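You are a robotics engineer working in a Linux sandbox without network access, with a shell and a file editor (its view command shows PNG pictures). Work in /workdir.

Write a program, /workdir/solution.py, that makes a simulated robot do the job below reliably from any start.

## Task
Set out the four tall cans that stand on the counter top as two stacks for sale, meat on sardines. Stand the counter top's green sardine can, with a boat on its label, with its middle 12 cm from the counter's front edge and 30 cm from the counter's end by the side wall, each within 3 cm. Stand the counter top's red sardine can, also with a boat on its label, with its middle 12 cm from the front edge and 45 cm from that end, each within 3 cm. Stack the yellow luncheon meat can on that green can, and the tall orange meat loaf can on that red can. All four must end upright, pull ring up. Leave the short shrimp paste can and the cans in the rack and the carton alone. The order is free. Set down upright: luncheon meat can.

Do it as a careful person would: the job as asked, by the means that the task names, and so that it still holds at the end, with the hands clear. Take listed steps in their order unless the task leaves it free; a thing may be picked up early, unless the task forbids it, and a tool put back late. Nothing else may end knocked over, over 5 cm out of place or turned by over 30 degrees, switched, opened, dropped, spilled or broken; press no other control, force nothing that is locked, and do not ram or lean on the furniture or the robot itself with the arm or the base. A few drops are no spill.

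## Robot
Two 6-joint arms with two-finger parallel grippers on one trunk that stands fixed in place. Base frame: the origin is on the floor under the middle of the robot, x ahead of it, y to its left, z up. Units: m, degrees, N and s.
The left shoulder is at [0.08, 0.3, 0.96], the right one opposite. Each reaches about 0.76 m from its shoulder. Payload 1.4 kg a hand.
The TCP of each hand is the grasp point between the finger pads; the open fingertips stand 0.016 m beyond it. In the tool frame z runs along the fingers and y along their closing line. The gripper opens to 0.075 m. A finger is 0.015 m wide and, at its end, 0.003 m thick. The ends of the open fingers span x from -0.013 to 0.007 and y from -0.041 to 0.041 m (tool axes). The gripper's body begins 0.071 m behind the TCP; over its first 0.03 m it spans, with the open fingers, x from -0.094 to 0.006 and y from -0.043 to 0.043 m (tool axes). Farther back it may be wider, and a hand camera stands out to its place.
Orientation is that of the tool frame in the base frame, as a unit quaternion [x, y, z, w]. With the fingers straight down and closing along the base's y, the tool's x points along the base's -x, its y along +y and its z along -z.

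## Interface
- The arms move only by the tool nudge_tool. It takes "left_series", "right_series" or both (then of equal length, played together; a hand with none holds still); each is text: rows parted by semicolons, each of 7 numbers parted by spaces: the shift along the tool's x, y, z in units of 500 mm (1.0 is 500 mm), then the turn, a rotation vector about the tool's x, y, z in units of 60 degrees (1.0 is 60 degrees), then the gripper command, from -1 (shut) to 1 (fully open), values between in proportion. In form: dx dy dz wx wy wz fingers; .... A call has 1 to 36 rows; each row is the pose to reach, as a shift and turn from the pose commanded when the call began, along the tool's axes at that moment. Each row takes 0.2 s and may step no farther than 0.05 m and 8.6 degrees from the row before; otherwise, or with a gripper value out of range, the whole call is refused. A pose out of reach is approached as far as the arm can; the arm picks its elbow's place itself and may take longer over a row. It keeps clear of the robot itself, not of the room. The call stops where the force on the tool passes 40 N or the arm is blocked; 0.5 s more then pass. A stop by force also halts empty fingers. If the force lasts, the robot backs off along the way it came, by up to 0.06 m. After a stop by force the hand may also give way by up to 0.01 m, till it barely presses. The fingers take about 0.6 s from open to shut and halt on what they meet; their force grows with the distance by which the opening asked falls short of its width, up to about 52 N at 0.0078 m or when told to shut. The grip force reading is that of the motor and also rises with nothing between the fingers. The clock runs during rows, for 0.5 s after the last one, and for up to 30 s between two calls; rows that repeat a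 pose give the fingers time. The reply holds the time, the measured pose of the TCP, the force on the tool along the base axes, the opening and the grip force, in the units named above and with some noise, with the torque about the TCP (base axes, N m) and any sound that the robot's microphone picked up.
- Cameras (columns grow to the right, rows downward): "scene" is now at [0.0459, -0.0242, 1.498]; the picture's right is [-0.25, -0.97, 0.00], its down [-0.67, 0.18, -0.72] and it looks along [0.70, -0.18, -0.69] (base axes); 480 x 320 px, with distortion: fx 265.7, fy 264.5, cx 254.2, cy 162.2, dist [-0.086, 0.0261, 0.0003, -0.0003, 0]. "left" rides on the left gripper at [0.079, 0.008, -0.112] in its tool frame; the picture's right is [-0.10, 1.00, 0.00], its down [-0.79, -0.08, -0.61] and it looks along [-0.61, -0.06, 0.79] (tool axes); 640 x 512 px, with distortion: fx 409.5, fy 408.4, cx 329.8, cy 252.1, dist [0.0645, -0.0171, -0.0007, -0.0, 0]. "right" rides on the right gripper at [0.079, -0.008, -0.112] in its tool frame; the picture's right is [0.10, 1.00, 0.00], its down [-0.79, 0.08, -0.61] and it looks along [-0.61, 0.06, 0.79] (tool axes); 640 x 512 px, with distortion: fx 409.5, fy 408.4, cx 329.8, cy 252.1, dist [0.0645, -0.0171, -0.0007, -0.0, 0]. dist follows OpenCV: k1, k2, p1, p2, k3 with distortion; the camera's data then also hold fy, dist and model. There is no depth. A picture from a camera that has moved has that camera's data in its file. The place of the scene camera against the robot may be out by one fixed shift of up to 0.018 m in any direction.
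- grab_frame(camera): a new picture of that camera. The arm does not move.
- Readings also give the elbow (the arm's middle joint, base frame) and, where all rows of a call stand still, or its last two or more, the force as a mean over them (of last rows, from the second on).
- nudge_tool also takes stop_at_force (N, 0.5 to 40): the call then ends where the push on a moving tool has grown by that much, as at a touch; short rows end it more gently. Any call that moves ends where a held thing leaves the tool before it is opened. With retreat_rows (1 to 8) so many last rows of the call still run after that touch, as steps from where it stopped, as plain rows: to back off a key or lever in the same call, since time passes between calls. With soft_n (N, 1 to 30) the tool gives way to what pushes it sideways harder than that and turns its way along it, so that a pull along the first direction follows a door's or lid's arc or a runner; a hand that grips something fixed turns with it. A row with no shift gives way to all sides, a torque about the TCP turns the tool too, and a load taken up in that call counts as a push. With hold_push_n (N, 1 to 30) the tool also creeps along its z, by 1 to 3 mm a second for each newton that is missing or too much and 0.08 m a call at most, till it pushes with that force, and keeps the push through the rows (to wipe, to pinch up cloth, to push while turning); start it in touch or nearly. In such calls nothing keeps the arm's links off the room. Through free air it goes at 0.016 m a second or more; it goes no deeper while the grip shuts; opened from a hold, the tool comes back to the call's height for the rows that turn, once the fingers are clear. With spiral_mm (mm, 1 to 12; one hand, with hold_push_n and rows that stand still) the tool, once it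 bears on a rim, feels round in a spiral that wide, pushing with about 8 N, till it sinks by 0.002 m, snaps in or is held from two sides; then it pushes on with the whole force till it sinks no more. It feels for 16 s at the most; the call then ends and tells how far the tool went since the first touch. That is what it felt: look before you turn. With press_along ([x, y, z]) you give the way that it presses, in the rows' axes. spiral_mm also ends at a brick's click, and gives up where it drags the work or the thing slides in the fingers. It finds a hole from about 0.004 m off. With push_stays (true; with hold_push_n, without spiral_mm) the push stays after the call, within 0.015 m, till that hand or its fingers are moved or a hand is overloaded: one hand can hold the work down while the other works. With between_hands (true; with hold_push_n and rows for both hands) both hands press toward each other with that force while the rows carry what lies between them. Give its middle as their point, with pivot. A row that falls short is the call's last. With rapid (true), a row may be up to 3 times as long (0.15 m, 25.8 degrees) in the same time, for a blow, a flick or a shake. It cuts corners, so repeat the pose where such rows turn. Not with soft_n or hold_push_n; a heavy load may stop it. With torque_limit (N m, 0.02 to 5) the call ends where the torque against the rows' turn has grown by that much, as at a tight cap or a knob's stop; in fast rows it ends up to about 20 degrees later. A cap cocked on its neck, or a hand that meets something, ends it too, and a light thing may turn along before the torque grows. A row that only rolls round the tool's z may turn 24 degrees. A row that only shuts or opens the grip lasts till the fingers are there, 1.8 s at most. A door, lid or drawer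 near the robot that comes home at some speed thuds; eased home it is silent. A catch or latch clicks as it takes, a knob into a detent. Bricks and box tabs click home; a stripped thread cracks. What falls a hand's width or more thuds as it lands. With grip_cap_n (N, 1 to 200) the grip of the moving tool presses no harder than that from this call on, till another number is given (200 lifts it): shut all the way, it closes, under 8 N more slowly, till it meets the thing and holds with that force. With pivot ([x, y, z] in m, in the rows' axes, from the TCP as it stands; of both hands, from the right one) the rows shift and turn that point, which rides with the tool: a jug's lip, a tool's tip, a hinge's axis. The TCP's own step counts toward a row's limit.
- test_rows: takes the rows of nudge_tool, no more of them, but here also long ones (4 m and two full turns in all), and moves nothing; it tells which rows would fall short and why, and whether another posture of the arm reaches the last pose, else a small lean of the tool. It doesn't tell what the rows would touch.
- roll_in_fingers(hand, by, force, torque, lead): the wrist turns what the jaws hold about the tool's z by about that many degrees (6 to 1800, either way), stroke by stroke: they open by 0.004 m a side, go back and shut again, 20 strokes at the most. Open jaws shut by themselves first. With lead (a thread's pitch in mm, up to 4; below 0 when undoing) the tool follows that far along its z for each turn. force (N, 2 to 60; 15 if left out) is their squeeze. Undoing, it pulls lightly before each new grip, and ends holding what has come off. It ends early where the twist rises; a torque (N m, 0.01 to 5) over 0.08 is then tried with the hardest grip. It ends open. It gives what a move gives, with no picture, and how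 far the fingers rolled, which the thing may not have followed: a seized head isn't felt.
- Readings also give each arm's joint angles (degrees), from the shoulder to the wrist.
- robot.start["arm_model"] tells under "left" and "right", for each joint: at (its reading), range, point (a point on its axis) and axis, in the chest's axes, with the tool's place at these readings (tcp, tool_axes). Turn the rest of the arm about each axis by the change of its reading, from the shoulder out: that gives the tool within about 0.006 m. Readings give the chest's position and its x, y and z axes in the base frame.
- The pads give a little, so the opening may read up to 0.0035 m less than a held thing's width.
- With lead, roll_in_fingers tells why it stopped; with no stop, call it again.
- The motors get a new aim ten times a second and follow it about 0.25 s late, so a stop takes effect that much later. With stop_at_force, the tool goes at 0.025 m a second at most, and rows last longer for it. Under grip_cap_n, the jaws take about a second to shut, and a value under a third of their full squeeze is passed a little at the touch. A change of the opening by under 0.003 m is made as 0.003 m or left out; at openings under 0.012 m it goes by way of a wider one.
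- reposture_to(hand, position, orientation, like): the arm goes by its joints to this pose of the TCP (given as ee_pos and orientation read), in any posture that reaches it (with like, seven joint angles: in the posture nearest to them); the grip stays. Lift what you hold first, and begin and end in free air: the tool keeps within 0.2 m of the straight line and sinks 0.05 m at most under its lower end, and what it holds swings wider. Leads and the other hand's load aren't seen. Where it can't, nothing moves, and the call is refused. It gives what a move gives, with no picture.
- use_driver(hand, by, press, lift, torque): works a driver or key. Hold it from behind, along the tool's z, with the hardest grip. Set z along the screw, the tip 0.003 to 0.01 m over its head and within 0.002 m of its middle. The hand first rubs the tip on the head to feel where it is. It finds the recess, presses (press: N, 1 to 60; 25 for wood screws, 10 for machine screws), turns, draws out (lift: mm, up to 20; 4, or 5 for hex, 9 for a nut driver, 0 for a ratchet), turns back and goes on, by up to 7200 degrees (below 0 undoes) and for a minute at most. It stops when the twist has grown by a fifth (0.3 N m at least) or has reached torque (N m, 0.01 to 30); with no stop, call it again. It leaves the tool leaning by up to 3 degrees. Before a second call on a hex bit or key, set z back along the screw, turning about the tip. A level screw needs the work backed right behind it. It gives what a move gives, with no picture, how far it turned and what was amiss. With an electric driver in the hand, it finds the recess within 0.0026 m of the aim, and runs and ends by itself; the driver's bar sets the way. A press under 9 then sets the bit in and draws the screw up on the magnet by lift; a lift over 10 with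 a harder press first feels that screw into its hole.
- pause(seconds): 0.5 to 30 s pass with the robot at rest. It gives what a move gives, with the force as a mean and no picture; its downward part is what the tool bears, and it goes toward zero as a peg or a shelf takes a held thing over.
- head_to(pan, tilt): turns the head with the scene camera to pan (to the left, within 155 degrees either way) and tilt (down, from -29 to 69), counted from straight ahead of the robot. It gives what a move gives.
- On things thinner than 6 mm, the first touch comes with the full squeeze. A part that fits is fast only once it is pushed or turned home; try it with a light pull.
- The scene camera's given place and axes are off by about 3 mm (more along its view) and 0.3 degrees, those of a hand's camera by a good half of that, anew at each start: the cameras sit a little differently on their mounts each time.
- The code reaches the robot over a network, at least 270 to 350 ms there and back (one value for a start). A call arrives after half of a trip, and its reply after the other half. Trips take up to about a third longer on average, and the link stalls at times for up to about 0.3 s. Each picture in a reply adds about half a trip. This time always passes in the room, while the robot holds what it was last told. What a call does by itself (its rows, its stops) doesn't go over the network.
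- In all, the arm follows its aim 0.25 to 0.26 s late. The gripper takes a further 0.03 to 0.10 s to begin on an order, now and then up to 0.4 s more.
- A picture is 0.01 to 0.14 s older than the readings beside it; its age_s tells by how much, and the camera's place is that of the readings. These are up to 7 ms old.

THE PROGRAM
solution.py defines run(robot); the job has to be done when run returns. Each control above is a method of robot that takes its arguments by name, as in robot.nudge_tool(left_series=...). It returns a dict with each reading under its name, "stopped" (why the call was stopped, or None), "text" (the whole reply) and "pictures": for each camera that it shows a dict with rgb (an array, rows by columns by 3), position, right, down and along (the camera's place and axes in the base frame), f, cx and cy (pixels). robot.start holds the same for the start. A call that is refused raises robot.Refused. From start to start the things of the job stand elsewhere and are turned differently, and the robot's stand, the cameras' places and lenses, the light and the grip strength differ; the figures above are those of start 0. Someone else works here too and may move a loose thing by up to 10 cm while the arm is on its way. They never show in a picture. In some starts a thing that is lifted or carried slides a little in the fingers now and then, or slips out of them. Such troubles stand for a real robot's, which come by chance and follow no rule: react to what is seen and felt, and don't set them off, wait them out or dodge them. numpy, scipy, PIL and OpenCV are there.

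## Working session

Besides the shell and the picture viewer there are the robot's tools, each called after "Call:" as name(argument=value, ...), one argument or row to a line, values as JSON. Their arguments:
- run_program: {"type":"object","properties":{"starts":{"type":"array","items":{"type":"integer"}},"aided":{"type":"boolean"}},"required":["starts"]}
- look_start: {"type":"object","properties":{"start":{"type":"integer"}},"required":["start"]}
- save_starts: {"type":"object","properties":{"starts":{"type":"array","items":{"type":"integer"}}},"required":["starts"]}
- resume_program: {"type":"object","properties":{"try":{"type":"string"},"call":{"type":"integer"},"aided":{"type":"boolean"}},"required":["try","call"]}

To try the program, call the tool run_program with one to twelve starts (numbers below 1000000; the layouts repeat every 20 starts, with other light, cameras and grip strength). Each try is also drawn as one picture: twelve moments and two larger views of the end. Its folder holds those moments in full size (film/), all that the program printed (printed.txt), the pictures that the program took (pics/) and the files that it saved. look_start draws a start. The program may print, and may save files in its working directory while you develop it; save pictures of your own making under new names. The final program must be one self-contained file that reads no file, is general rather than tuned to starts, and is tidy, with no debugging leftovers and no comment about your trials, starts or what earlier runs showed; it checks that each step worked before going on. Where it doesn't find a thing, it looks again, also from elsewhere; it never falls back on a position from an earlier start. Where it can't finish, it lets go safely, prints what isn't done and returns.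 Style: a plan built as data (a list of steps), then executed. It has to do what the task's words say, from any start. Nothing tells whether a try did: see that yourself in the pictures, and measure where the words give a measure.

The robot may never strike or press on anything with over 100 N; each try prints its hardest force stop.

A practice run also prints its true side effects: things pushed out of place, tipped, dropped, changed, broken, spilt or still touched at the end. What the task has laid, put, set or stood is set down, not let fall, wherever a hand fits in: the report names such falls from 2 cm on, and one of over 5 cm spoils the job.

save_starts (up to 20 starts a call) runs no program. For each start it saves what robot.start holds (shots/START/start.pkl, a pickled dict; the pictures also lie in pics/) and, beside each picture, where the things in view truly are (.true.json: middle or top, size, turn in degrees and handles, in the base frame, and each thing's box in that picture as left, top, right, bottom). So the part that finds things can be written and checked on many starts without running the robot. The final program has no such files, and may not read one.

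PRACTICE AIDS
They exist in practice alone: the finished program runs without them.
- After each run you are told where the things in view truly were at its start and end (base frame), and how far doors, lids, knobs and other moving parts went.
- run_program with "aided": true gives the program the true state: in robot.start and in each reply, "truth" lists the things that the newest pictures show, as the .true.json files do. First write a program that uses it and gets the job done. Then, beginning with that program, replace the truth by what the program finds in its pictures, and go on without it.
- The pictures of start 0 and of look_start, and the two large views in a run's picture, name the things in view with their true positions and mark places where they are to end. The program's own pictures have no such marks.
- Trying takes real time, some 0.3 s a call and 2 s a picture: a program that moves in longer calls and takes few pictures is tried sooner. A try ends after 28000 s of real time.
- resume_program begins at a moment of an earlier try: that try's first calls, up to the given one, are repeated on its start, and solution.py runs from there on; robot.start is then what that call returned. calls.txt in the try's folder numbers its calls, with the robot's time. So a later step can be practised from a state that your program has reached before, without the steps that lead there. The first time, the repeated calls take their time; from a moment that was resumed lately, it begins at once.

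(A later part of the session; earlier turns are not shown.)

View /workdir/my/m0.png

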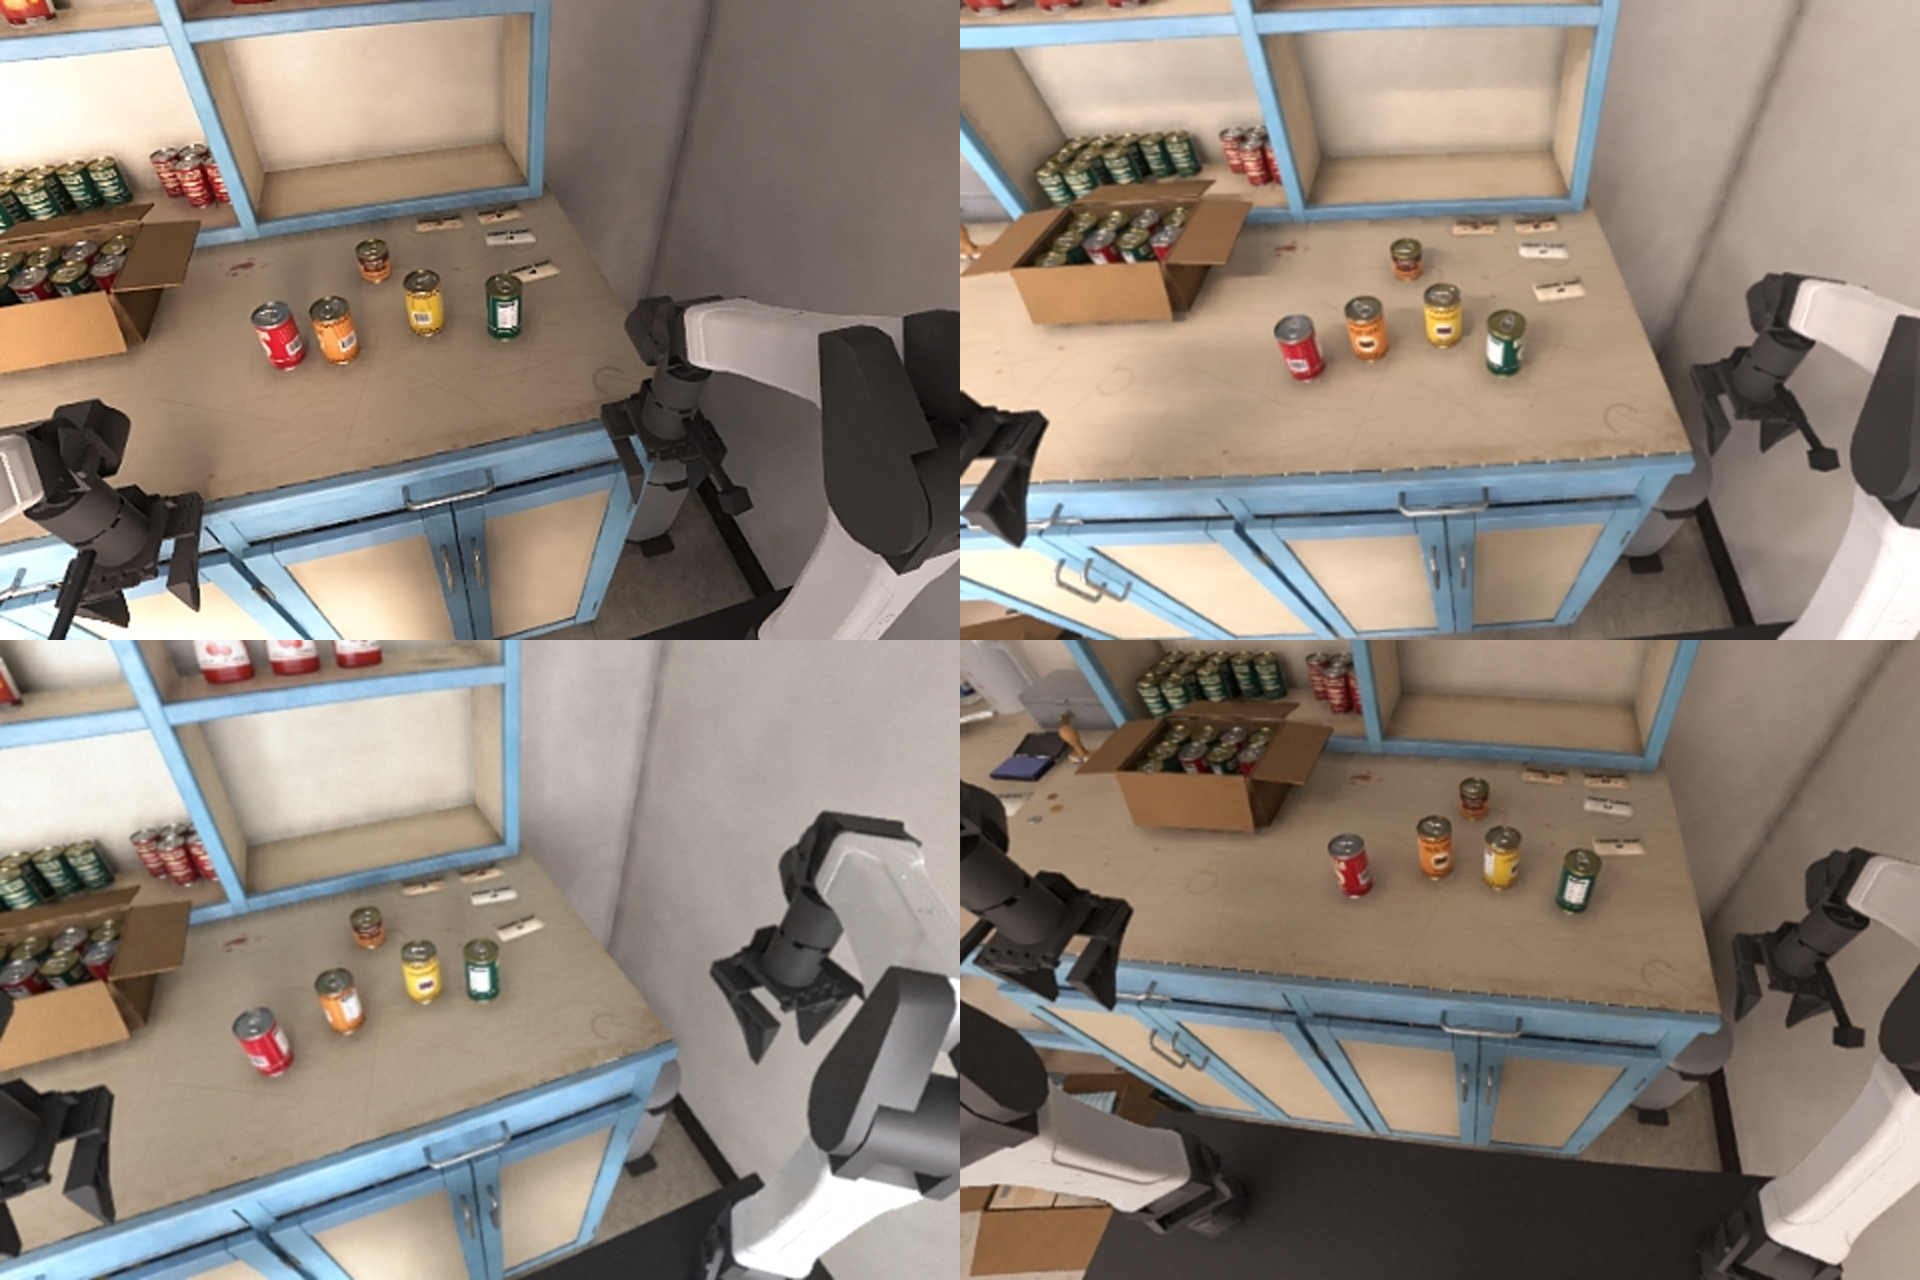

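View /workdir/my/m16.png

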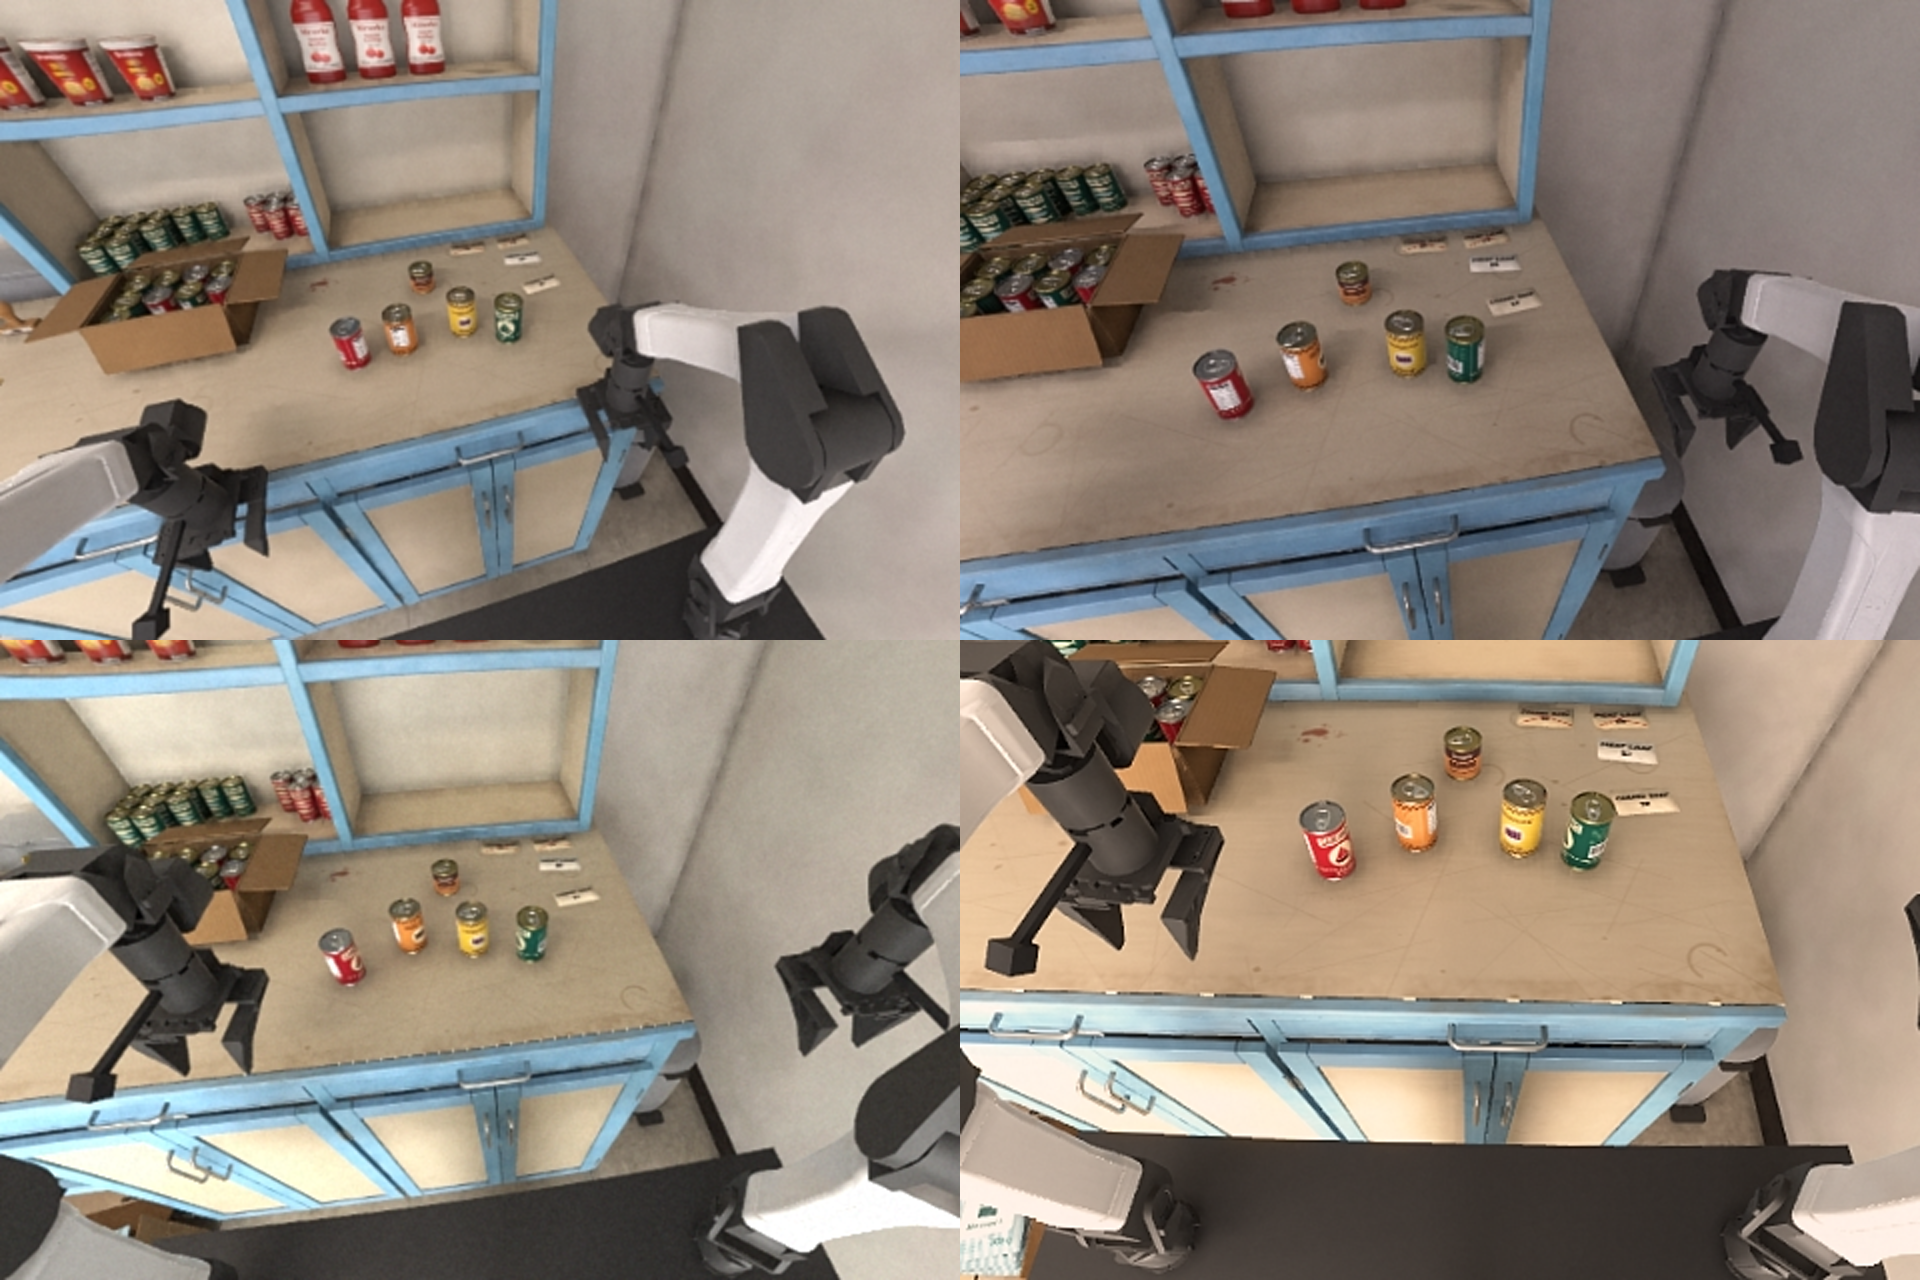

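```bash
cd /workdir; cat > my/zoom.py <<'E'
import cv2, numpy as np, json, pickle
rows=[]
for s in range(20):
    im=cv2.imread(f'shots/{s}/pics/000_scene.png')
    T=[t for t in json.load(open(f'shots/{s}/pics/000_scene.true.json'))['things'] if t['name'] in('boat-label sardine can','luncheon meat can','meat loaf can')]
    b=np.array([t['box'] for t in T])
    cx=(b[:,0].min()+b[:,2].max())//2; cy=(b[:,1].min()+b[:,3].max())//2-10
    c=im[cy-45:cy+45,cx-95:cx+95]
    c=cv2.resize(c,None,fx=2.6,fy=2.6,interpolation=cv2.INTER_CUBIC)
    cv2.putText(c,str(s),(5,20),0,0.7,(0,0,0),2)
    rows.append(c)
    p=pickle.load(open(f'shots/{s}/start.pkl','rb'))
    sc=p['pictures']['scene']; r=p['pictures']['right']
    print(s, sc['f'],sc['cx'],sc['cy'],sc['dist'],sc['position'], r['f'], r['cx'], r['cy'], r['dist'], r['rgb'].shape, p['right_ee_pos'], p['right_orientation'])
cv2.imwrite('my/z.png',np.vstack([np.hstack(rows[i:i+4]) for i in range(0,20,4)]))
E
python3 my/zoom.py
```

```text
0 265.7 254.2 162.2 [-0.086   0.0261  0.0003 -0.0003  0.    ] [ 0.0459 -0.0242  1.498 ] 409.5 329.8 252.1 [ 0.0645 -0.0171 -0.0007 -0.      0.    ] (512, 640, 3) [0.3068, -0.3021, 0.8844] [0.0, 1.0, -0.003, 0.003]
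1 248.1 254.2 162.2 [-0.086   0.0261  0.0003 -0.0003  0.    ] [ 0.0463 -0.0053  1.4939] 409.5 329.8 252.1 [ 0.0645 -0.0171 -0.0007 -0.      0.    ] (512, 640, 3) [0.3784, -0.4072, 0.8845] [-0.004, 1.0, 0.003, 0.001]
2 246.2 254.2 162.2 [-0.086   0.0261  0.0003 -0.0003  0.    ] [ 0.043  -0.034   1.4982] 409.5 329.8 252.1 [ 0.0645 -0.0171 -0.0007 -0.      0.    ] (512, 640, 3) [0.2381, -0.4614, 1.0338] [0.002, 1.0, 0.001, 0.004]
3 232.7 254.2 162.2 [-0.086   0.0261  0.0003 -0.0003  0.    ] [0.0337 0.0082 1.4784] 409.5 329.8 252.1 [ 0.0645 -0.0171 -0.0007 -0.      0.    ] (512, 640, 3) [0.3789, -0.4069, 0.8843] [-0.004, 1.0, 0.003, 0.002]
4 278.9 254.2 162.2 [-0.086   0.0261  0.0003 -0.0003  0.    ] [ 0.0509 -0.0214  1.5056] 409.5 329.8 252.1 [ 0.0645 -0.0171 -0.0007 -0.      0.    ] (512, 640, 3) [0.237, -0.4626, 1.0345] [0.002, 1.0, -0.004, 0.0]
5 247.3 254.2 162.2 [-0.086   0.0261  0.0003 -0.0003  0.    ] [0.0367 0.0036 1.4813] 409.5 329.8 252.1 [ 0.0645 -0.0171 -0.0007 -0.      0.    ] (512, 640, 3) [0.2383, -0.4615, 1.034] [0.002, 1.0, 0.001, 0.004]
6 265.4 254.2 162.2 [-0.086   0.0261  0.0003 -0.0003  0.    ] [ 0.0386 -0.0205  1.4864] 409.5 329.8 252.1 [ 0.0645 -0.0171 -0.0007 -0.      0.    ] (512, 640, 3) [0.3061, -0.2991, 0.8847] [-0.002, 1.0, 0.003, 0.002]
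7 275.6 254.2 162.2 [-0.086   0.0261  0.0003 -0.0003  0.    ] [ 0.0462 -0.0167  1.4958] 409.5 329.8 252.1 [ 0.0645 -0.0171 -0.0007 -0.      0.    ] (512, 640, 3) [0.237, -0.4635, 1.0348] [0.001, 1.0, -0.006, 0.001]
8 242.4 254.2 162.2 [-0.086   0.0261  0.0003 -0.0003  0.    ] [ 0.0479 -0.0189  1.4991] 409.5 329.8 252.1 [ 0.0645 -0.0171 -0.0007 -0.      0.    ] (512, 640, 3) [0.2366, -0.4624, 1.0344] [0.003, 1.0, -0.003, -0.001]
9 219.2 254.2 162.2 [-0.086   0.0261  0.0003 -0.0003  0.    ] [ 0.0504 -0.0212  1.5045] 409.5 329.8 252.1 [ 0.0645 -0.0171 -0.0007 -0.      0.    ] (512, 640, 3) [0.2369, -0.4634, 1.0347] [0.002, 1.0, -0.005, 0.0]
10 263.8 254.2 162.2 [-0.086   0.0261  0.0003 -0.0003  0.    ] [ 0.0418 -0.017   1.4895] 409.5 329.8 252.1 [ 0.0645 -0.0171 -0.0007 -0.      0.    ] (512, 640, 3) [0.3781, -0.4087, 0.8848] [-0.004, 1.0, -0.003, 0.0]
11 277.7 254.2 162.2 [-0.086   0.0261  0.0003 -0.0003  0.    ] [ 0.0347 -0.0245  1.4831] 409.5 329.8 252.1 [ 0.0645 -0.0171 -0.0007 -0.      0.    ] (512, 640, 3) [0.2369, -0.4625, 1.0342] [0.004, 1.0, -0.003, 0.0]
12 259.2 254.2 162.2 [-0.086   0.0261  0.0003 -0.0003  0.    ] [ 0.0381 -0.0106  1.4835] 409.5 329.8 252.1 [ 0.0645 -0.0171 -0.0007 -0.      0.    ] (512, 640, 3) [0.3785, -0.4066, 0.8848] [-0.004, 1.0, 0.003, 0.001]
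13 276.7 254.2 162.2 [-0.086   0.0261  0.0003 -0.0003  0.    ] [ 0.0384 -0.0128  1.4842] 409.5 329.8 252.1 [ 0.0645 -0.0171 -0.0007 -0.      0.    ] (512, 640, 3) [0.2382, -0.4614, 1.0341] [0.002, 1.0, 0.001, 0.004]
14 247.3 254.2 162.2 [-0.086   0.0261  0.0003 -0.0003  0.    ] [ 0.0427 -0.0115  1.4894] 409.5 329.8 252.1 [ 0.0645 -0.0171 -0.0007 -0.      0.    ] (512, 640, 3) [0.2379, -0.4614, 1.0339] [0.002, 1.0, 0.001, 0.003]
15 219.7 254.2 162.2 [-0.086   0.0261  0.0003 -0.0003  0.    ] [ 0.0495 -0.0321  1.5086] 409.5 329.8 252.1 [ 0.0645 -0.0171 -0.0007 -0.      0.    ] (512, 640, 3) [0.2352, -0.461, 1.0342] [0.003, 1.0, 0.0, -0.004]
16 204.0 254.2 162.2 [-0.086   0.0261  0.0003 -0.0003  0.    ] [ 0.0459 -0.0266  1.499 ] 409.5 329.8 252.1 [ 0.0645 -0.0171 -0.0007 -0.      0.    ] (512, 640, 3) [0.3072, -0.3024, 0.8846] [0.0, 1.0, -0.003, 0.003]
17 256.2 254.2 162.2 [-0.086   0.0261  0.0003 -0.0003  0.    ] [ 0.0474 -0.0167  1.4977] 409.5 329.8 252.1 [ 0.0645 -0.0171 -0.0007 -0.      0.    ] (512, 640, 3) [0.3789, -0.4065, 0.8843] [-0.005, 1.0, 0.003, 0.003]
18 207.7 254.2 162.2 [-0.086   0.0261  0.0003 -0.0003  0.    ] [ 0.0414 -0.0124  1.4878] 409.5 329.8 252.1 [ 0.0645 -0.0171 -0.0007 -0.      0.    ] (512, 640, 3) [0.2367, -0.4633, 1.0345] [0.002, 1.0, -0.004, 0.0]
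19 277.5 254.2 162.2 [-0.086   0.0261  0.0003 -0.0003  0.    ] [0.0302 0.0015 1.4745] 409.5 329.8 252.1 [ 0.0645 -0.0171 -0.0007 -0.      0.    ] (512, 640, 3) [0.2379, -0.4603, 1.0337] [0.003, 1.0, 0.003, 0.002]
```

View /workdir/my/z.png

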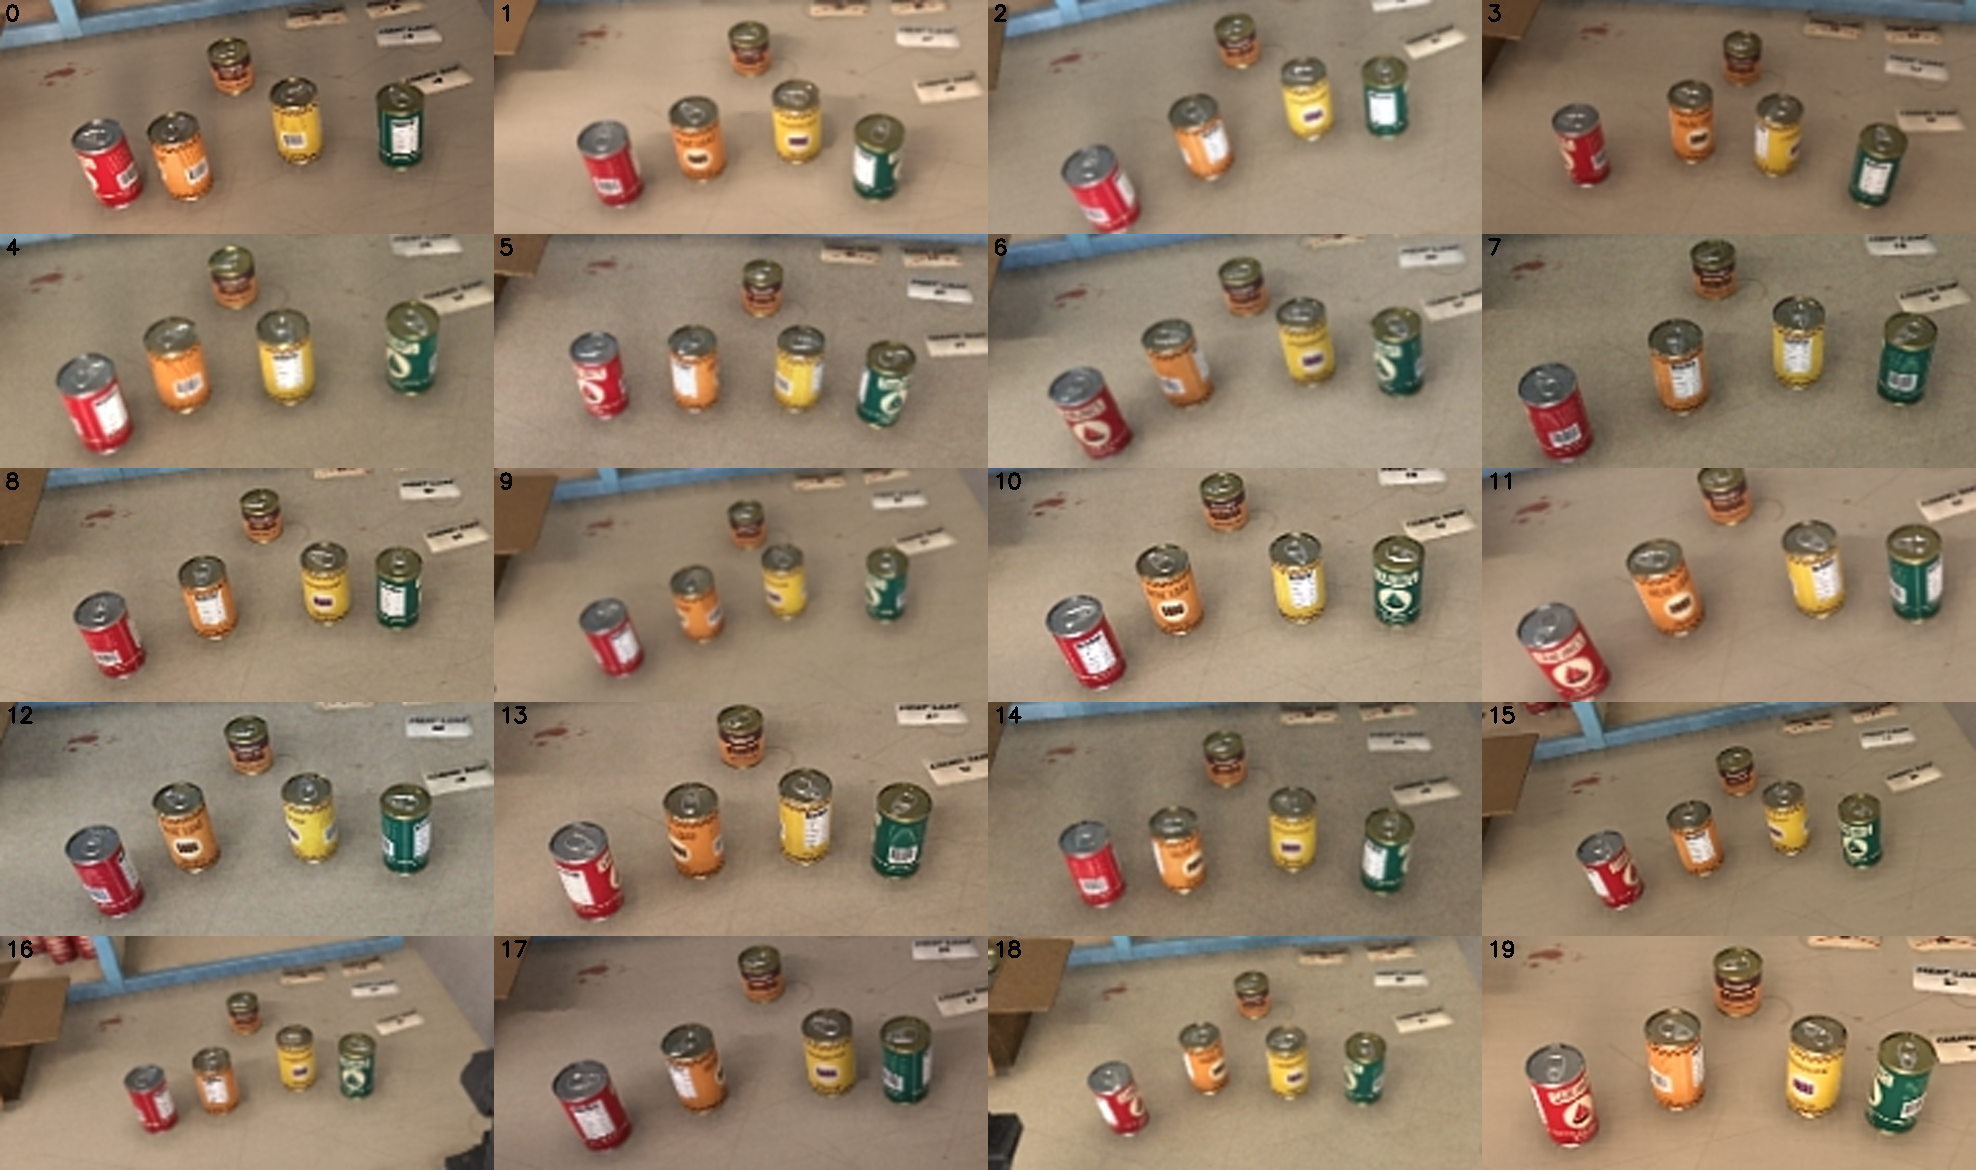

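```bash
cd /workdir; cat > my/kin.py <<'E'
import numpy as np, pickle
from scipy.spatial.transform import Rotation as Rot
class Arm:
    def __init__(s, start, hand):
        m=start['arm_model'][hand]; k=[i for i,a in enumerate(m['axis']) if np.linalg.norm(a)>0.5]
        s.k=k
        s.at=np.radians(np.array(m['at'])[k]); s.rng=np.radians(np.array(m['range'])[k])
        c=np.array(start['chest position'])
        s.pt=np.array(m['point'])[k]+c; s.ax=np.array(m['axis'])[k]; s.ax/=np.linalg.norm(s.ax,axis=1)[:,None]
        s.tcp=np.array(m['tcp'])+c; s.R0=Rot.from_matrix(np.array(m['tool_axes']).T).as_matrix()
    def fk(s,q):
        R=np.eye(3); t=np.zeros(3); P=[];A=[]
        for i in range(6):
            P.append(R@s.pt[i]+t); A.append(R@s.ax[i])
            Ri=Rot.from_rotvec(s.ax[i]*(q[i]-s.at[i])).as_matrix()
            t=t+R@(s.pt[i]-Ri@s.pt[i]); R=R@Ri
        return R@s.tcp+t, R@s.R0, np.array(P), np.array(A)
    def ik(s,p,R,q=None):
        q=s.at.copy() if q is None else q.copy()
        for it in range(60):
            pp,RR,P,A=s.fk(q)
            e=np.r_[p-pp,0.2*Rot.from_matrix(R@RR.T).as_rotvec()]
            if np.linalg.norm(e)<2e-4: return q
            J=np.vstack([np.cross(A,pp-P).T,0.2*A.T])
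            d=np.linalg.solve(J.T@J+1e-4*np.eye(6),J.T@e)
            d*=min(1,0.4/np.abs(d).max())
            q=np.clip(q+d,s.rng[:,0],s.rng[:,1])
        return None
def ori(az,pitch):
    a,t=np.radians([az,pitch])
    h=np.array([np.cos(a),np.sin(a),0]); u=np.array([0,0,1.])
    z=h*np.sin(t)-u*np.cos(t); x=-h*np.cos(t)-u*np.sin(t)
    return np.c_[x,np.cross(z,x),z]
if __name__=='__main__':
    st=pickle.load(open('shots/0/start.pkl','rb'))
    for hand,pts in (('right',[(0.645,-0.008,0.98),(0.645,-0.008,1.10),(0.6,-0.169,0.98),(0.508,-0.018,1.10),(0.408,-0.068,0.98),(0.458,0.032,1.1),(0.644,0.132,0.98)]),('left',[(0.644,0.132,0.98),(0.614,0.021,0.98),(0.614,0.021,1.1),(0.508,0.032,1.1),(0.525,0.25,0.98),(0.408,0.082,0.98)])):
        A=Arm(st,hand)
        for p in pts:
            print(hand,p)
            for pitch in (15,25,35,45,55):
                row=[]
                for az in range(-90,91,15):
                    q=A.ik(np.array(p),ori(az,pitch))
                    row.append('  . ' if q is None else '%4d'%np.degrees(q[2]))
                print('  ',pitch,''.join(row))
E
python3 my/kin.py
```

```text
right (0.645, -0.008, 0.98)
   15   .   .   .   .   .   .   .   .   .   .   .   .   . 
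   25   .   .   .   .   .   .   .   .   .   .   .   .   . 
   35   .   .   .   .   .   .   .   .   .   .   .   .   . 
   45   .   .   .   .   .   .   .   .   .   .   .   .   . 
   55   .   .   .   .   .   .   .   38  41  32  .   .   . 
right (0.645, -0.008, 1.1)
   15   .   .   .   .   .   .   .   .   .   .   .   .   . 
   25   .   .   .   .   .   .   .   .   .   .   .   .   . 
   35   .   .   .   .   .   .   .   .   .   .   .   .   . 
   45   .   .   .   .   .   .   .   .   .   .   .   .   . 
   55   .   .   .   .   .   .   .   .   .   .   .   .   . 
right (0.6, -0.169, 0.98)
   15   .   .   .   .   .   .   .   .   .   .   .   .   . 
   25   .   .   .   .   .   .   .   .   .   .   .   .   . 
   35   .   .   .   .   .   32  43  45  42  29  .   .   . 
   45   .   .   .   .   47  61  68  70  67  60  43  .   . 
   55   .   .   .   40  66  79  85  87  85  77  63  29  . 
right (0.508, -0.018, 1.1)
   15   .   .   .   .   .   .   .   .   .   .   .   .   . 
   25   .   .   .   .   .   .   .   .   .   .   .   .   . 
   35   .   .   .   .   .   .   .   .   .   .   .   .   . 
   45   .   .   .   .   .   .   .   33  39  36  .   .   . 
   55   .   .   .   .   .   21  53  63  67  65  57  37  . 
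right (0.408, -0.068, 0.98)
   15   .   .   .   59  62  64  65  66  67  67  66  65  63
   25   .   .   .   62  69  75  79  82  83  83  81  77  73
   35   .   .   .   65  76  85  92  96  98  97  94  89  81
   45   .   .   .   67  83  95 103 108 111 110 106  99  89
   55   .   .   .   69  89 104 114 120 123 122 118 110  97
right (0.458, 0.032, 1.1)
   15   .   .   .   .   .   .   .   .   .   .   .   .   . 
   25   .   .   .   .   .   .   .   .   .   .   .   .   . 
   35   .   .   .   .   .   .   .   .   .   .   .   .   . 
   45   .   .   .   .   .   .   .   35  45  46  39  .   . 
   55   .   .   .   .   .   .   49  63  70  70  66  55  23
right (0.644, 0.132, 0.98)
   15   .   .   .   .   .   .   .   .   .   .   .   .   . 
   25   .   .   .   .   .   .   .   .   .   .   .   .   . 
   35   .   .   .   .   .   .   .   .   .   .   .   .   . 
   45   .   .   .   .   .   .   .   .   .   .   .   .   . 
   55   .   .   .   .   .   .   .   .   .   .   .   .   . 
left (0.644, 0.132, 0.98)
   15   .   .   .   .   .   .   .   .   .   .   .   .   . 
   25   .   .   .   .   .   .   .   .   .   .   .   .   . 
   35   .   .   .   .   .   .   .   .   .   .   .   .   . 
   45   .   .   .   .   38  42  37  .   .   .   .   .   . 
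   55   .   .   33  56  65  68  65  54  25  .   .   .   . 
left (0.614, 0.021, 0.98)
   15   .   .   .   .   .   .   .   .   .   .   .   .   . 
   25   .   .   .   .   .   .   .   .   .   .   .   .   . 
   35   .   .   .   .   .   .   .   .   .   .   .   .   . 
   45   .   .   .   .   28  23  .   .   .   .   .   .   . 
   55   .   .   43  57  62  60  51  22  .   .   .   .   . 
left (0.614, 0.021, 1.1)
   15   .   .   .   .   .   .   .   .   .   .   .   .   . 
   25   .   .   .   .   .   .   .   .   .   .   .   .   . 
   35   .   .   .   .   .   .   .   .   .   .   .   .   . 
   45   .   .   .   .   .   .   .   .   .   .   .   .   . 
   55   .   .   .   .   .   .   .   .   .   .   .   .   . 
left (0.508, 0.032, 1.1)
   15   .   .   .   .   .   .   .   .   .   .   .   .   . 
   25   .   .   .   .   .   .   .   .   .   .   .   .   . 
   35   .   .   .   .   .   .   .   .   .   .   .   .   . 
   45   .   .   22  40  44  39  .   .   .   .   .   .   . 
   55   .   39  59  67  69  66  57  35  .   .   .   .   . 
left (0.525, 0.25, 0.98)
   15   .   .   .   36  38  40  40  39  36  .   .   .   . 
   25   .   41  52  59  63  65  65  64  60  53  43  .   . 
   35   .   51  65  74  80  83  83  81  76  67  54  .   . 
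   45   .   59  76  87  95  98  98  95  89  79  63  .   . 
   55   .   65  86  99 107 111 111 108 101  89  70  .   . 
left (0.408, 0.082, 0.98)
   15   66  67  69  70  70  69  68  67  65  63  60  .   . 
   25   75  79  83  85  86  85  82  78  73  66  .   .   . 
   35   83  90  96  99 100  98  94  88  80  69  .   .   . 
   45   90 100 107 111 112 111 106  98  86  72  .   .   . 
   55   97 110 119 123 124 122 117 107  93  73  .   .   . 
```

Call:
look_start(
  start=1,
)

```text
time_s: 0.0
left_ee_pos: [0.2407, 0.4633, 1.0346]
left_orientation: [-0.002, 1.0, 0.004, 0.01]
left_contact_force: [0.1, 0.1, 0.6]
left_ft_torque: [0.03, -0.02, -0.04]
left_opening: 0.0751
left_grip_force: 0.2
left_joint angles: [-36.2, 1.3, 0.0, 90.7, 86.9, 89.7, -36.0]
left_elbow: [0.0809, 0.315, 1.2239]
right_ee_pos: [0.3784, -0.4072, 0.8845]
right_orientation: [-0.004, 1.0, 0.003, 0.001]
right_contact_force: [1.1, 0.0, -0.8]
right_ft_torque: [0.03, -0.01, 0.02]
right_opening: 0.0751
right_grip_force: 0.0
right_joint angles: [-16.6, 26.1, 0.0, 94.3, 59.6, 89.7, -17.0]
right_elbow: [0.1899, -0.339, 1.197]
chest position: [-0.0, -0.0, 0.9601]
chest axes: [[1.0, 0.0, 0.0], [0.0, 1.0, 0.0], [0.0, 0.0, 1.0]]
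head pan, tilt: [-3.3, 46.5]
pictures: runs/002_start1/pics/000_scene.png, runs/002_start1/pics/000_right.png, runs/002_start1/pics/000_left.png
```

```bash
cd /workdir; python3 -c "
import cv2
im=cv2.imread('runs/002_start1/pics/000_scene.png'); cv2.imwrite('my/a.png',cv2.resize(im,None,fx=2.5,fy=2.5,interpolation=cv2.INTER_CUBIC))"; ls -R runs
```

```text
runs:
002_start1

runs/002_start1:
pics

runs/002_start1/pics:
000_left.json
000_left.png
000_right.json
000_right.png
000_scene.json
000_scene.png
```

View /workdir/my/a.png

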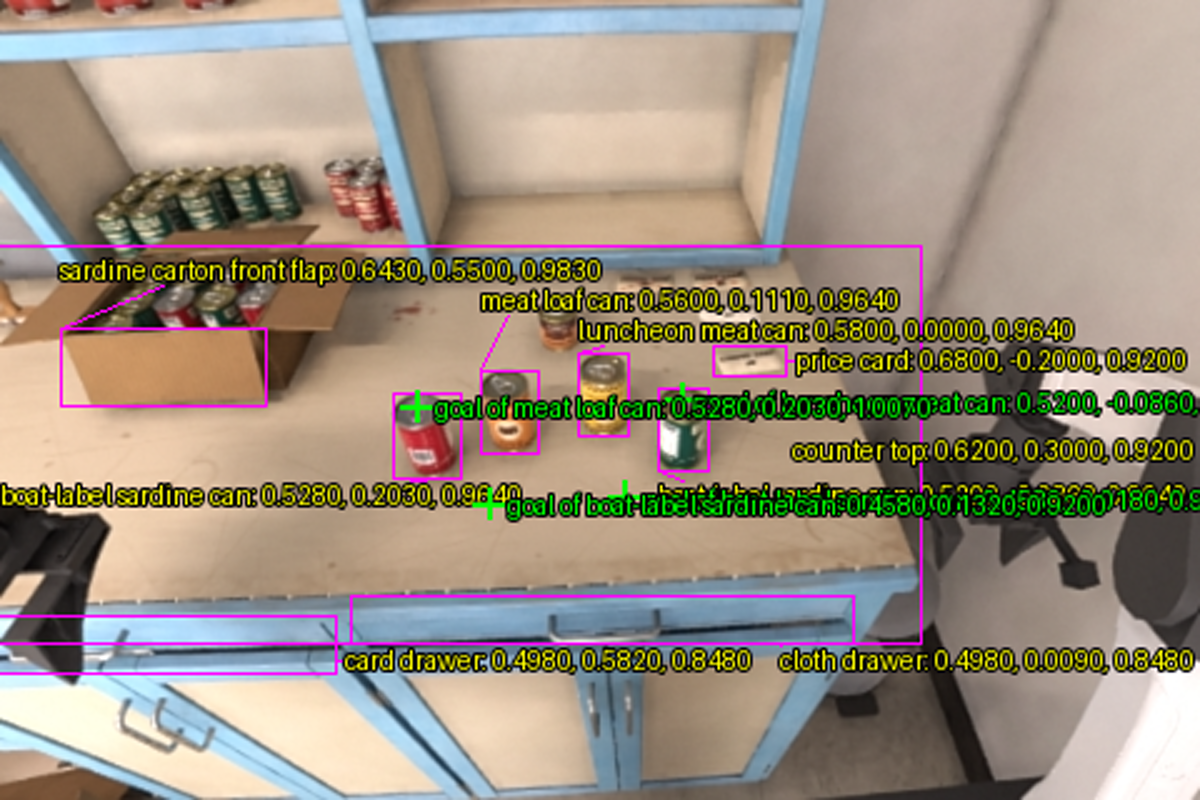

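```bash
cd /workdir; cat > my/explib.py <<'E'
import numpy as np, pickle, os, time
from scipy.spatial.transform import Rotation as Rot
def ori(az,pitch):
    a,t=np.radians([az,pitch])
    h=np.array([np.cos(a),np.sin(a),0]); u=np.array([0,0,1.])
    z=h*np.sin(t)-u*np.cos(t); x=-h*np.cos(t)-u*np.sin(t)
    return np.c_[x,np.cross(z,x),z]
class X:
    def __init__(s,robot):
        s.r=robot; s.s=dict(robot.start); s.g={'left':1,'right':1}; s.log=[('start',robot.start)]
    def take(s,tag,rep):
        s.s.update(rep); s.log.append((tag,rep)); return rep
    def pose(s,h):
        return np.array(s.s[h+'_ee_pos']), Rot.from_quat(s.s[h+'_orientation']).as_matrix()
    def move(s,h,p,R,tag='',step=0.03,hold=1,**kw):
        p0,R0=s.pose(h); d=R0.T@(np.array(p)-p0); w=Rot.from_matrix(R0.T@R).as_rotvec()
        n=int(max(1,np.ceil(np.linalg.norm(d)/step),np.ceil(np.degrees(np.linalg.norm(w))/6)))
        fr=[(k+1)/n for k in range(n)]+[1]*hold
        rows=';'.join(' '.join('%.5f'%v for v in np.r_[d*f/0.5,np.degrees(w)*f/60,s.g[h]]) for f in fr)
        rep=s.take(tag,s.r.nudge_tool(**{h+'_series':rows},**kw))
        p1,R1=s.pose(h)
        print(tag,h,'t',rep['time_s'],'err mm',np.round((p1-p)*1000,1),'deg',np.round(np.degrees(Rot.from_matrix(R1@R.T).as_rotvec()),1),'F',rep[h+'_contact_force'],'stop',rep['stopped'],list(rep.get('pictures',{})), rep[h+'_opening'],rep[h+'_joint angles'])
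        return rep
    def grip(s,h,g,tag='',n=5,**kw):
        s.g[h]=g
        rep=s.take(tag,s.r.nudge_tool(**{h+'_series':';'.join(['0 0 0 0 0 0 %f'%g]*n)},**kw))
        print(tag,h,rep[h+'_opening'],rep[h+'_grip_force'],rep[h+'_ee_pos'],rep[h+'_contact_force'],rep['stopped'])
    def snap(s,c,tag=''):
        return s.take(tag+':'+c,s.r.grab_frame(camera=c))
    def save(s):
        pickle.dump(s.log,open('log.pkl','wb'))
E
cat my/explib.py > solution.py; cat >> solution.py <<'E'
def run(robot):
    print(os.getcwd())
    x=X(robot)
    T=robot.start['truth']; print(T)
    T=T['things'] if isinstance(T,dict) and 'things' in T else T
    try:
        h='right'
        g=np.array([0.52,-0.086,0.98])
        p,R=x.pose(h)
        rep=x.move(h,[p[0],p[1],1.0],R,'up'); print(rep['text']); print(rep.keys())
        R=ori(25,55); a=np.array([np.cos(np.radians(25)),np.sin(np.radians(25)),0])
        x.move(h,g-0.15*a+[0,0,0.08],R,'far')
        x.move(h,g-0.15*a+[0,0,0.08],R,'far2')
        rep=x.snap(h,'far'); print(rep['text'], rep.keys()); x.snap('scene','far')
        x.move(h,g-0.08*a,R,'pre'); x.move(h,g-0.08*a,R,'pre2')
        x.snap(h,'pre'); x.snap('scene','pre')
    finally:
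        x.save()
E
```

```text
(no output)
```

Call:
run_program(
  starts=[1],
  aided=true,
)

```text
start 1: the program ran to its end; ended at 11 s after 9 calls; force stops 0; side effects: none; picture: runs/003_start1/film.png
truly, at the start (base frame, m): boat-label sardine can middle [0.52, -0.086, 0.964], turned -17.0 degrees; counter top top [0.62, 0.3, 0.92], turned -90.0 degrees; boat-label sardine can middle [0.528, 0.203, 0.964], turned 141.0 degrees; luncheon meat can middle [0.58, 0.0, 0.964], turned -90.0 degrees; meat loaf can middle [0.56, 0.111, 0.964], turned -92.0 degrees; card drawer middle [0.498, 0.582, 0.848], slid to 0.0 (shut 0.0, open 0.28); price card middle [0.68, -0.2, 0.92], turned -82.0 degrees; sardine carton front flap middle [0.643, 0.55, 0.983], turned to 248.0 degrees (shut 0.0, open 252.0); cloth drawer middle [0.498, 0.009, 0.848], slid to 0.0 (shut 0.0, open 0.28)
truly, at the end (base frame, m): boat-label sardine can middle [0.501, -0.172, 0.964], turned -25.0 degrees; counter top top [0.62, 0.3, 0.92], turned -90.0 degrees; boat-label sardine can middle [0.528, 0.203, 0.964], turned 141.0 degrees; luncheon meat can middle [0.58, 0.0, 0.964], turned -90.0 degrees; meat loaf can middle [0.56, 0.111, 0.964], turned -92.0 degrees; cloth drawer middle [0.498, 0.009, 0.848], slid to 0.0 (shut 0.0, open 0.28); price card middle [0.68, -0.2, 0.92], turned -82.0 degrees; card drawer middle [0.498, 0.582, 0.848], slid to 0.0 (shut 0.0, open 0.28); shrimp paste can middle [0.74, 0.06, 0.947], turned -90.0 degrees; price card middle [0.79, -0.19, 0.92], turned -96.0 degrees; sardine carton front flap middle [0.643, 0.55, 0.983], turned to 248.0 degrees (shut 0.0, open 252.0); crossed-out price card middle [0.87, -0.07, 0.92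], turned -94.0 degrees; crossed-out price card middle [0.87, -0.19, 0.92], turned -85.0 degrees
truly, parts that move: card drawer slides from 0 (shut) to 280 (open) mm: 0 at the start, 0 to 0 on the way, 0 at the end; sardine carton front flap turns from 0 (shut) to 252 (open) degrees: 248 at the start, 248 to 248 on the way, 248 at the end; cloth drawer slides from 0 (shut) to 280 (open) mm: 0 at the start, 0 to 0 on the way, 0 at the end
-82.0, 'tilt': 0, 'foot_top_z': [0.92, 0.92]}, {'name': 'sardine carton front flap', 'centre': [0.643, 0.55, 0.983], 'handles': [[0.629, 0.55, 0.947]], 'moves': 'turns', 'axis': [0.0, -1.0, 0.0], 'pivot': [0.661, 0.55, 1.026], 'now': 248.0, 'shut_open': [0.0, 252.0]}, {'name': 'cloth drawer', 'centre': [0.498, 0.009, 0.848], 'handles': [[0.323, 0.01, 0.866]], 'moves': 'slides', 'axis': [-1.0, 0.0, 0.0], 'now': 0.0, 'shut_open': [0.0, 0.28]}]
up right t 1.7 err mm [-0.3  0.5 -1.7] deg [-0.   0.1  0. ] F [-6.9, 1.7, -4.6] stop None [] 0.0751 [-16.5, 24.3, 0.0, 70.9, 85.0, 89.7, -16.9]
time_s: 1.7
left_ee_pos: [0.2408, 0.4633, 1.0346]
left_orientation: [-0.002, 1.0, 0.004, 0.01]
left_contact_force: [0.2, -0.6, 0.5]
left_ft_torque: [0.03, 0.02, 0.01]
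left_opening: 0.0751
left_grip_force: 0.1
left_joint angles: [-36.2, 1.3, 0.0, 90.7, 86.9, 89.7, -36.0]
left_elbow: [0.0809, 0.315, 1.2239]
right_ee_pos: [0.3781, -0.4067, 0.9983]
right_orientation: [-0.004, 1.0, 0.003, 0.0]
right_contact_force: [-6.9, 1.7, -4.6]
right_ft_torque: [-0.02, -0.04, -0.04]
right_opening: 0.0751
right_grip_force: 0.1
right_joint angles: [-16.5, 24.3, 0.0, 70.9, 85.0, 89.7, -16.9]
right_elbow: [0.1832, -0.336, 1.201]
right joints allow a turn about the tool's z of: [140.0, -100.0]
chest position: [-0.0, -0.0, 0.9601]
chest axes: [[1.0, 0.0, 0.0], [0.0, 1.0, 0.0], [0.0, 0.0, 1.0]]
head pan, tilt: [-3.3, 46.5]
dict_keys(['stopped', 'text', 'time_s', 'left_ee_pos', 'left_orientation', 'left_contact_force', 'left_ft_torque', 'left_opening', 'left_grip_force', 'left_joint angles', 'left_elbow', 'right_ee_pos', 'right_orientation', 'right_contact_force', 'right_ft_torque', 'right_opening', 'right_grip_force', 'right_joint angles', 'right_elbow', "right joints allow a turn about the tool's z of", 'chest position', 'chest axes', 'head pan, tilt', 'truth', 'pictures'])
far right t 4.7 err mm [ 1.2 -0.6  1.2] deg [-0.3  0.4  0.1] F [2.1, 0.3, 1.4] stop None [] 0.0751 [24.6, -18.3, 0.0, 116.1, 27.7, 89.6, -0.3]
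far2 right t 5.9 err mm [-0.8 -0.3 -1. ] deg [-0.  -0.1  0.4] F [3.0, 0.0, 2.0] stop None [] 0.0751 [24.8, -19.1, 0.0, 117.6, 26.5, 89.6, -0.3]
taken dict_keys(['stopped', 'text', 'taken', 'truth', 'pictures'])
pre right t 8.6 err mm [ 0.1 -0.2  6.3] deg [ 0.4 -1.1 -0.3] F [-0.1, -0.8, 1.6] stop None [] 0.0751 [25.0, -2.3, 0.0, 121.5, 4.8, 90.3, 0.1]
pre2 right t 9.8 err mm [ 0.3 -0.2 -2.9] deg [-0.2  0.3 -0.3] F [-0.6, -0.5, 1.6] stop None [] 0.0751 [25.0, -1.1, 0.0, 121.5, 4.9, 90.3, 0.1]
```

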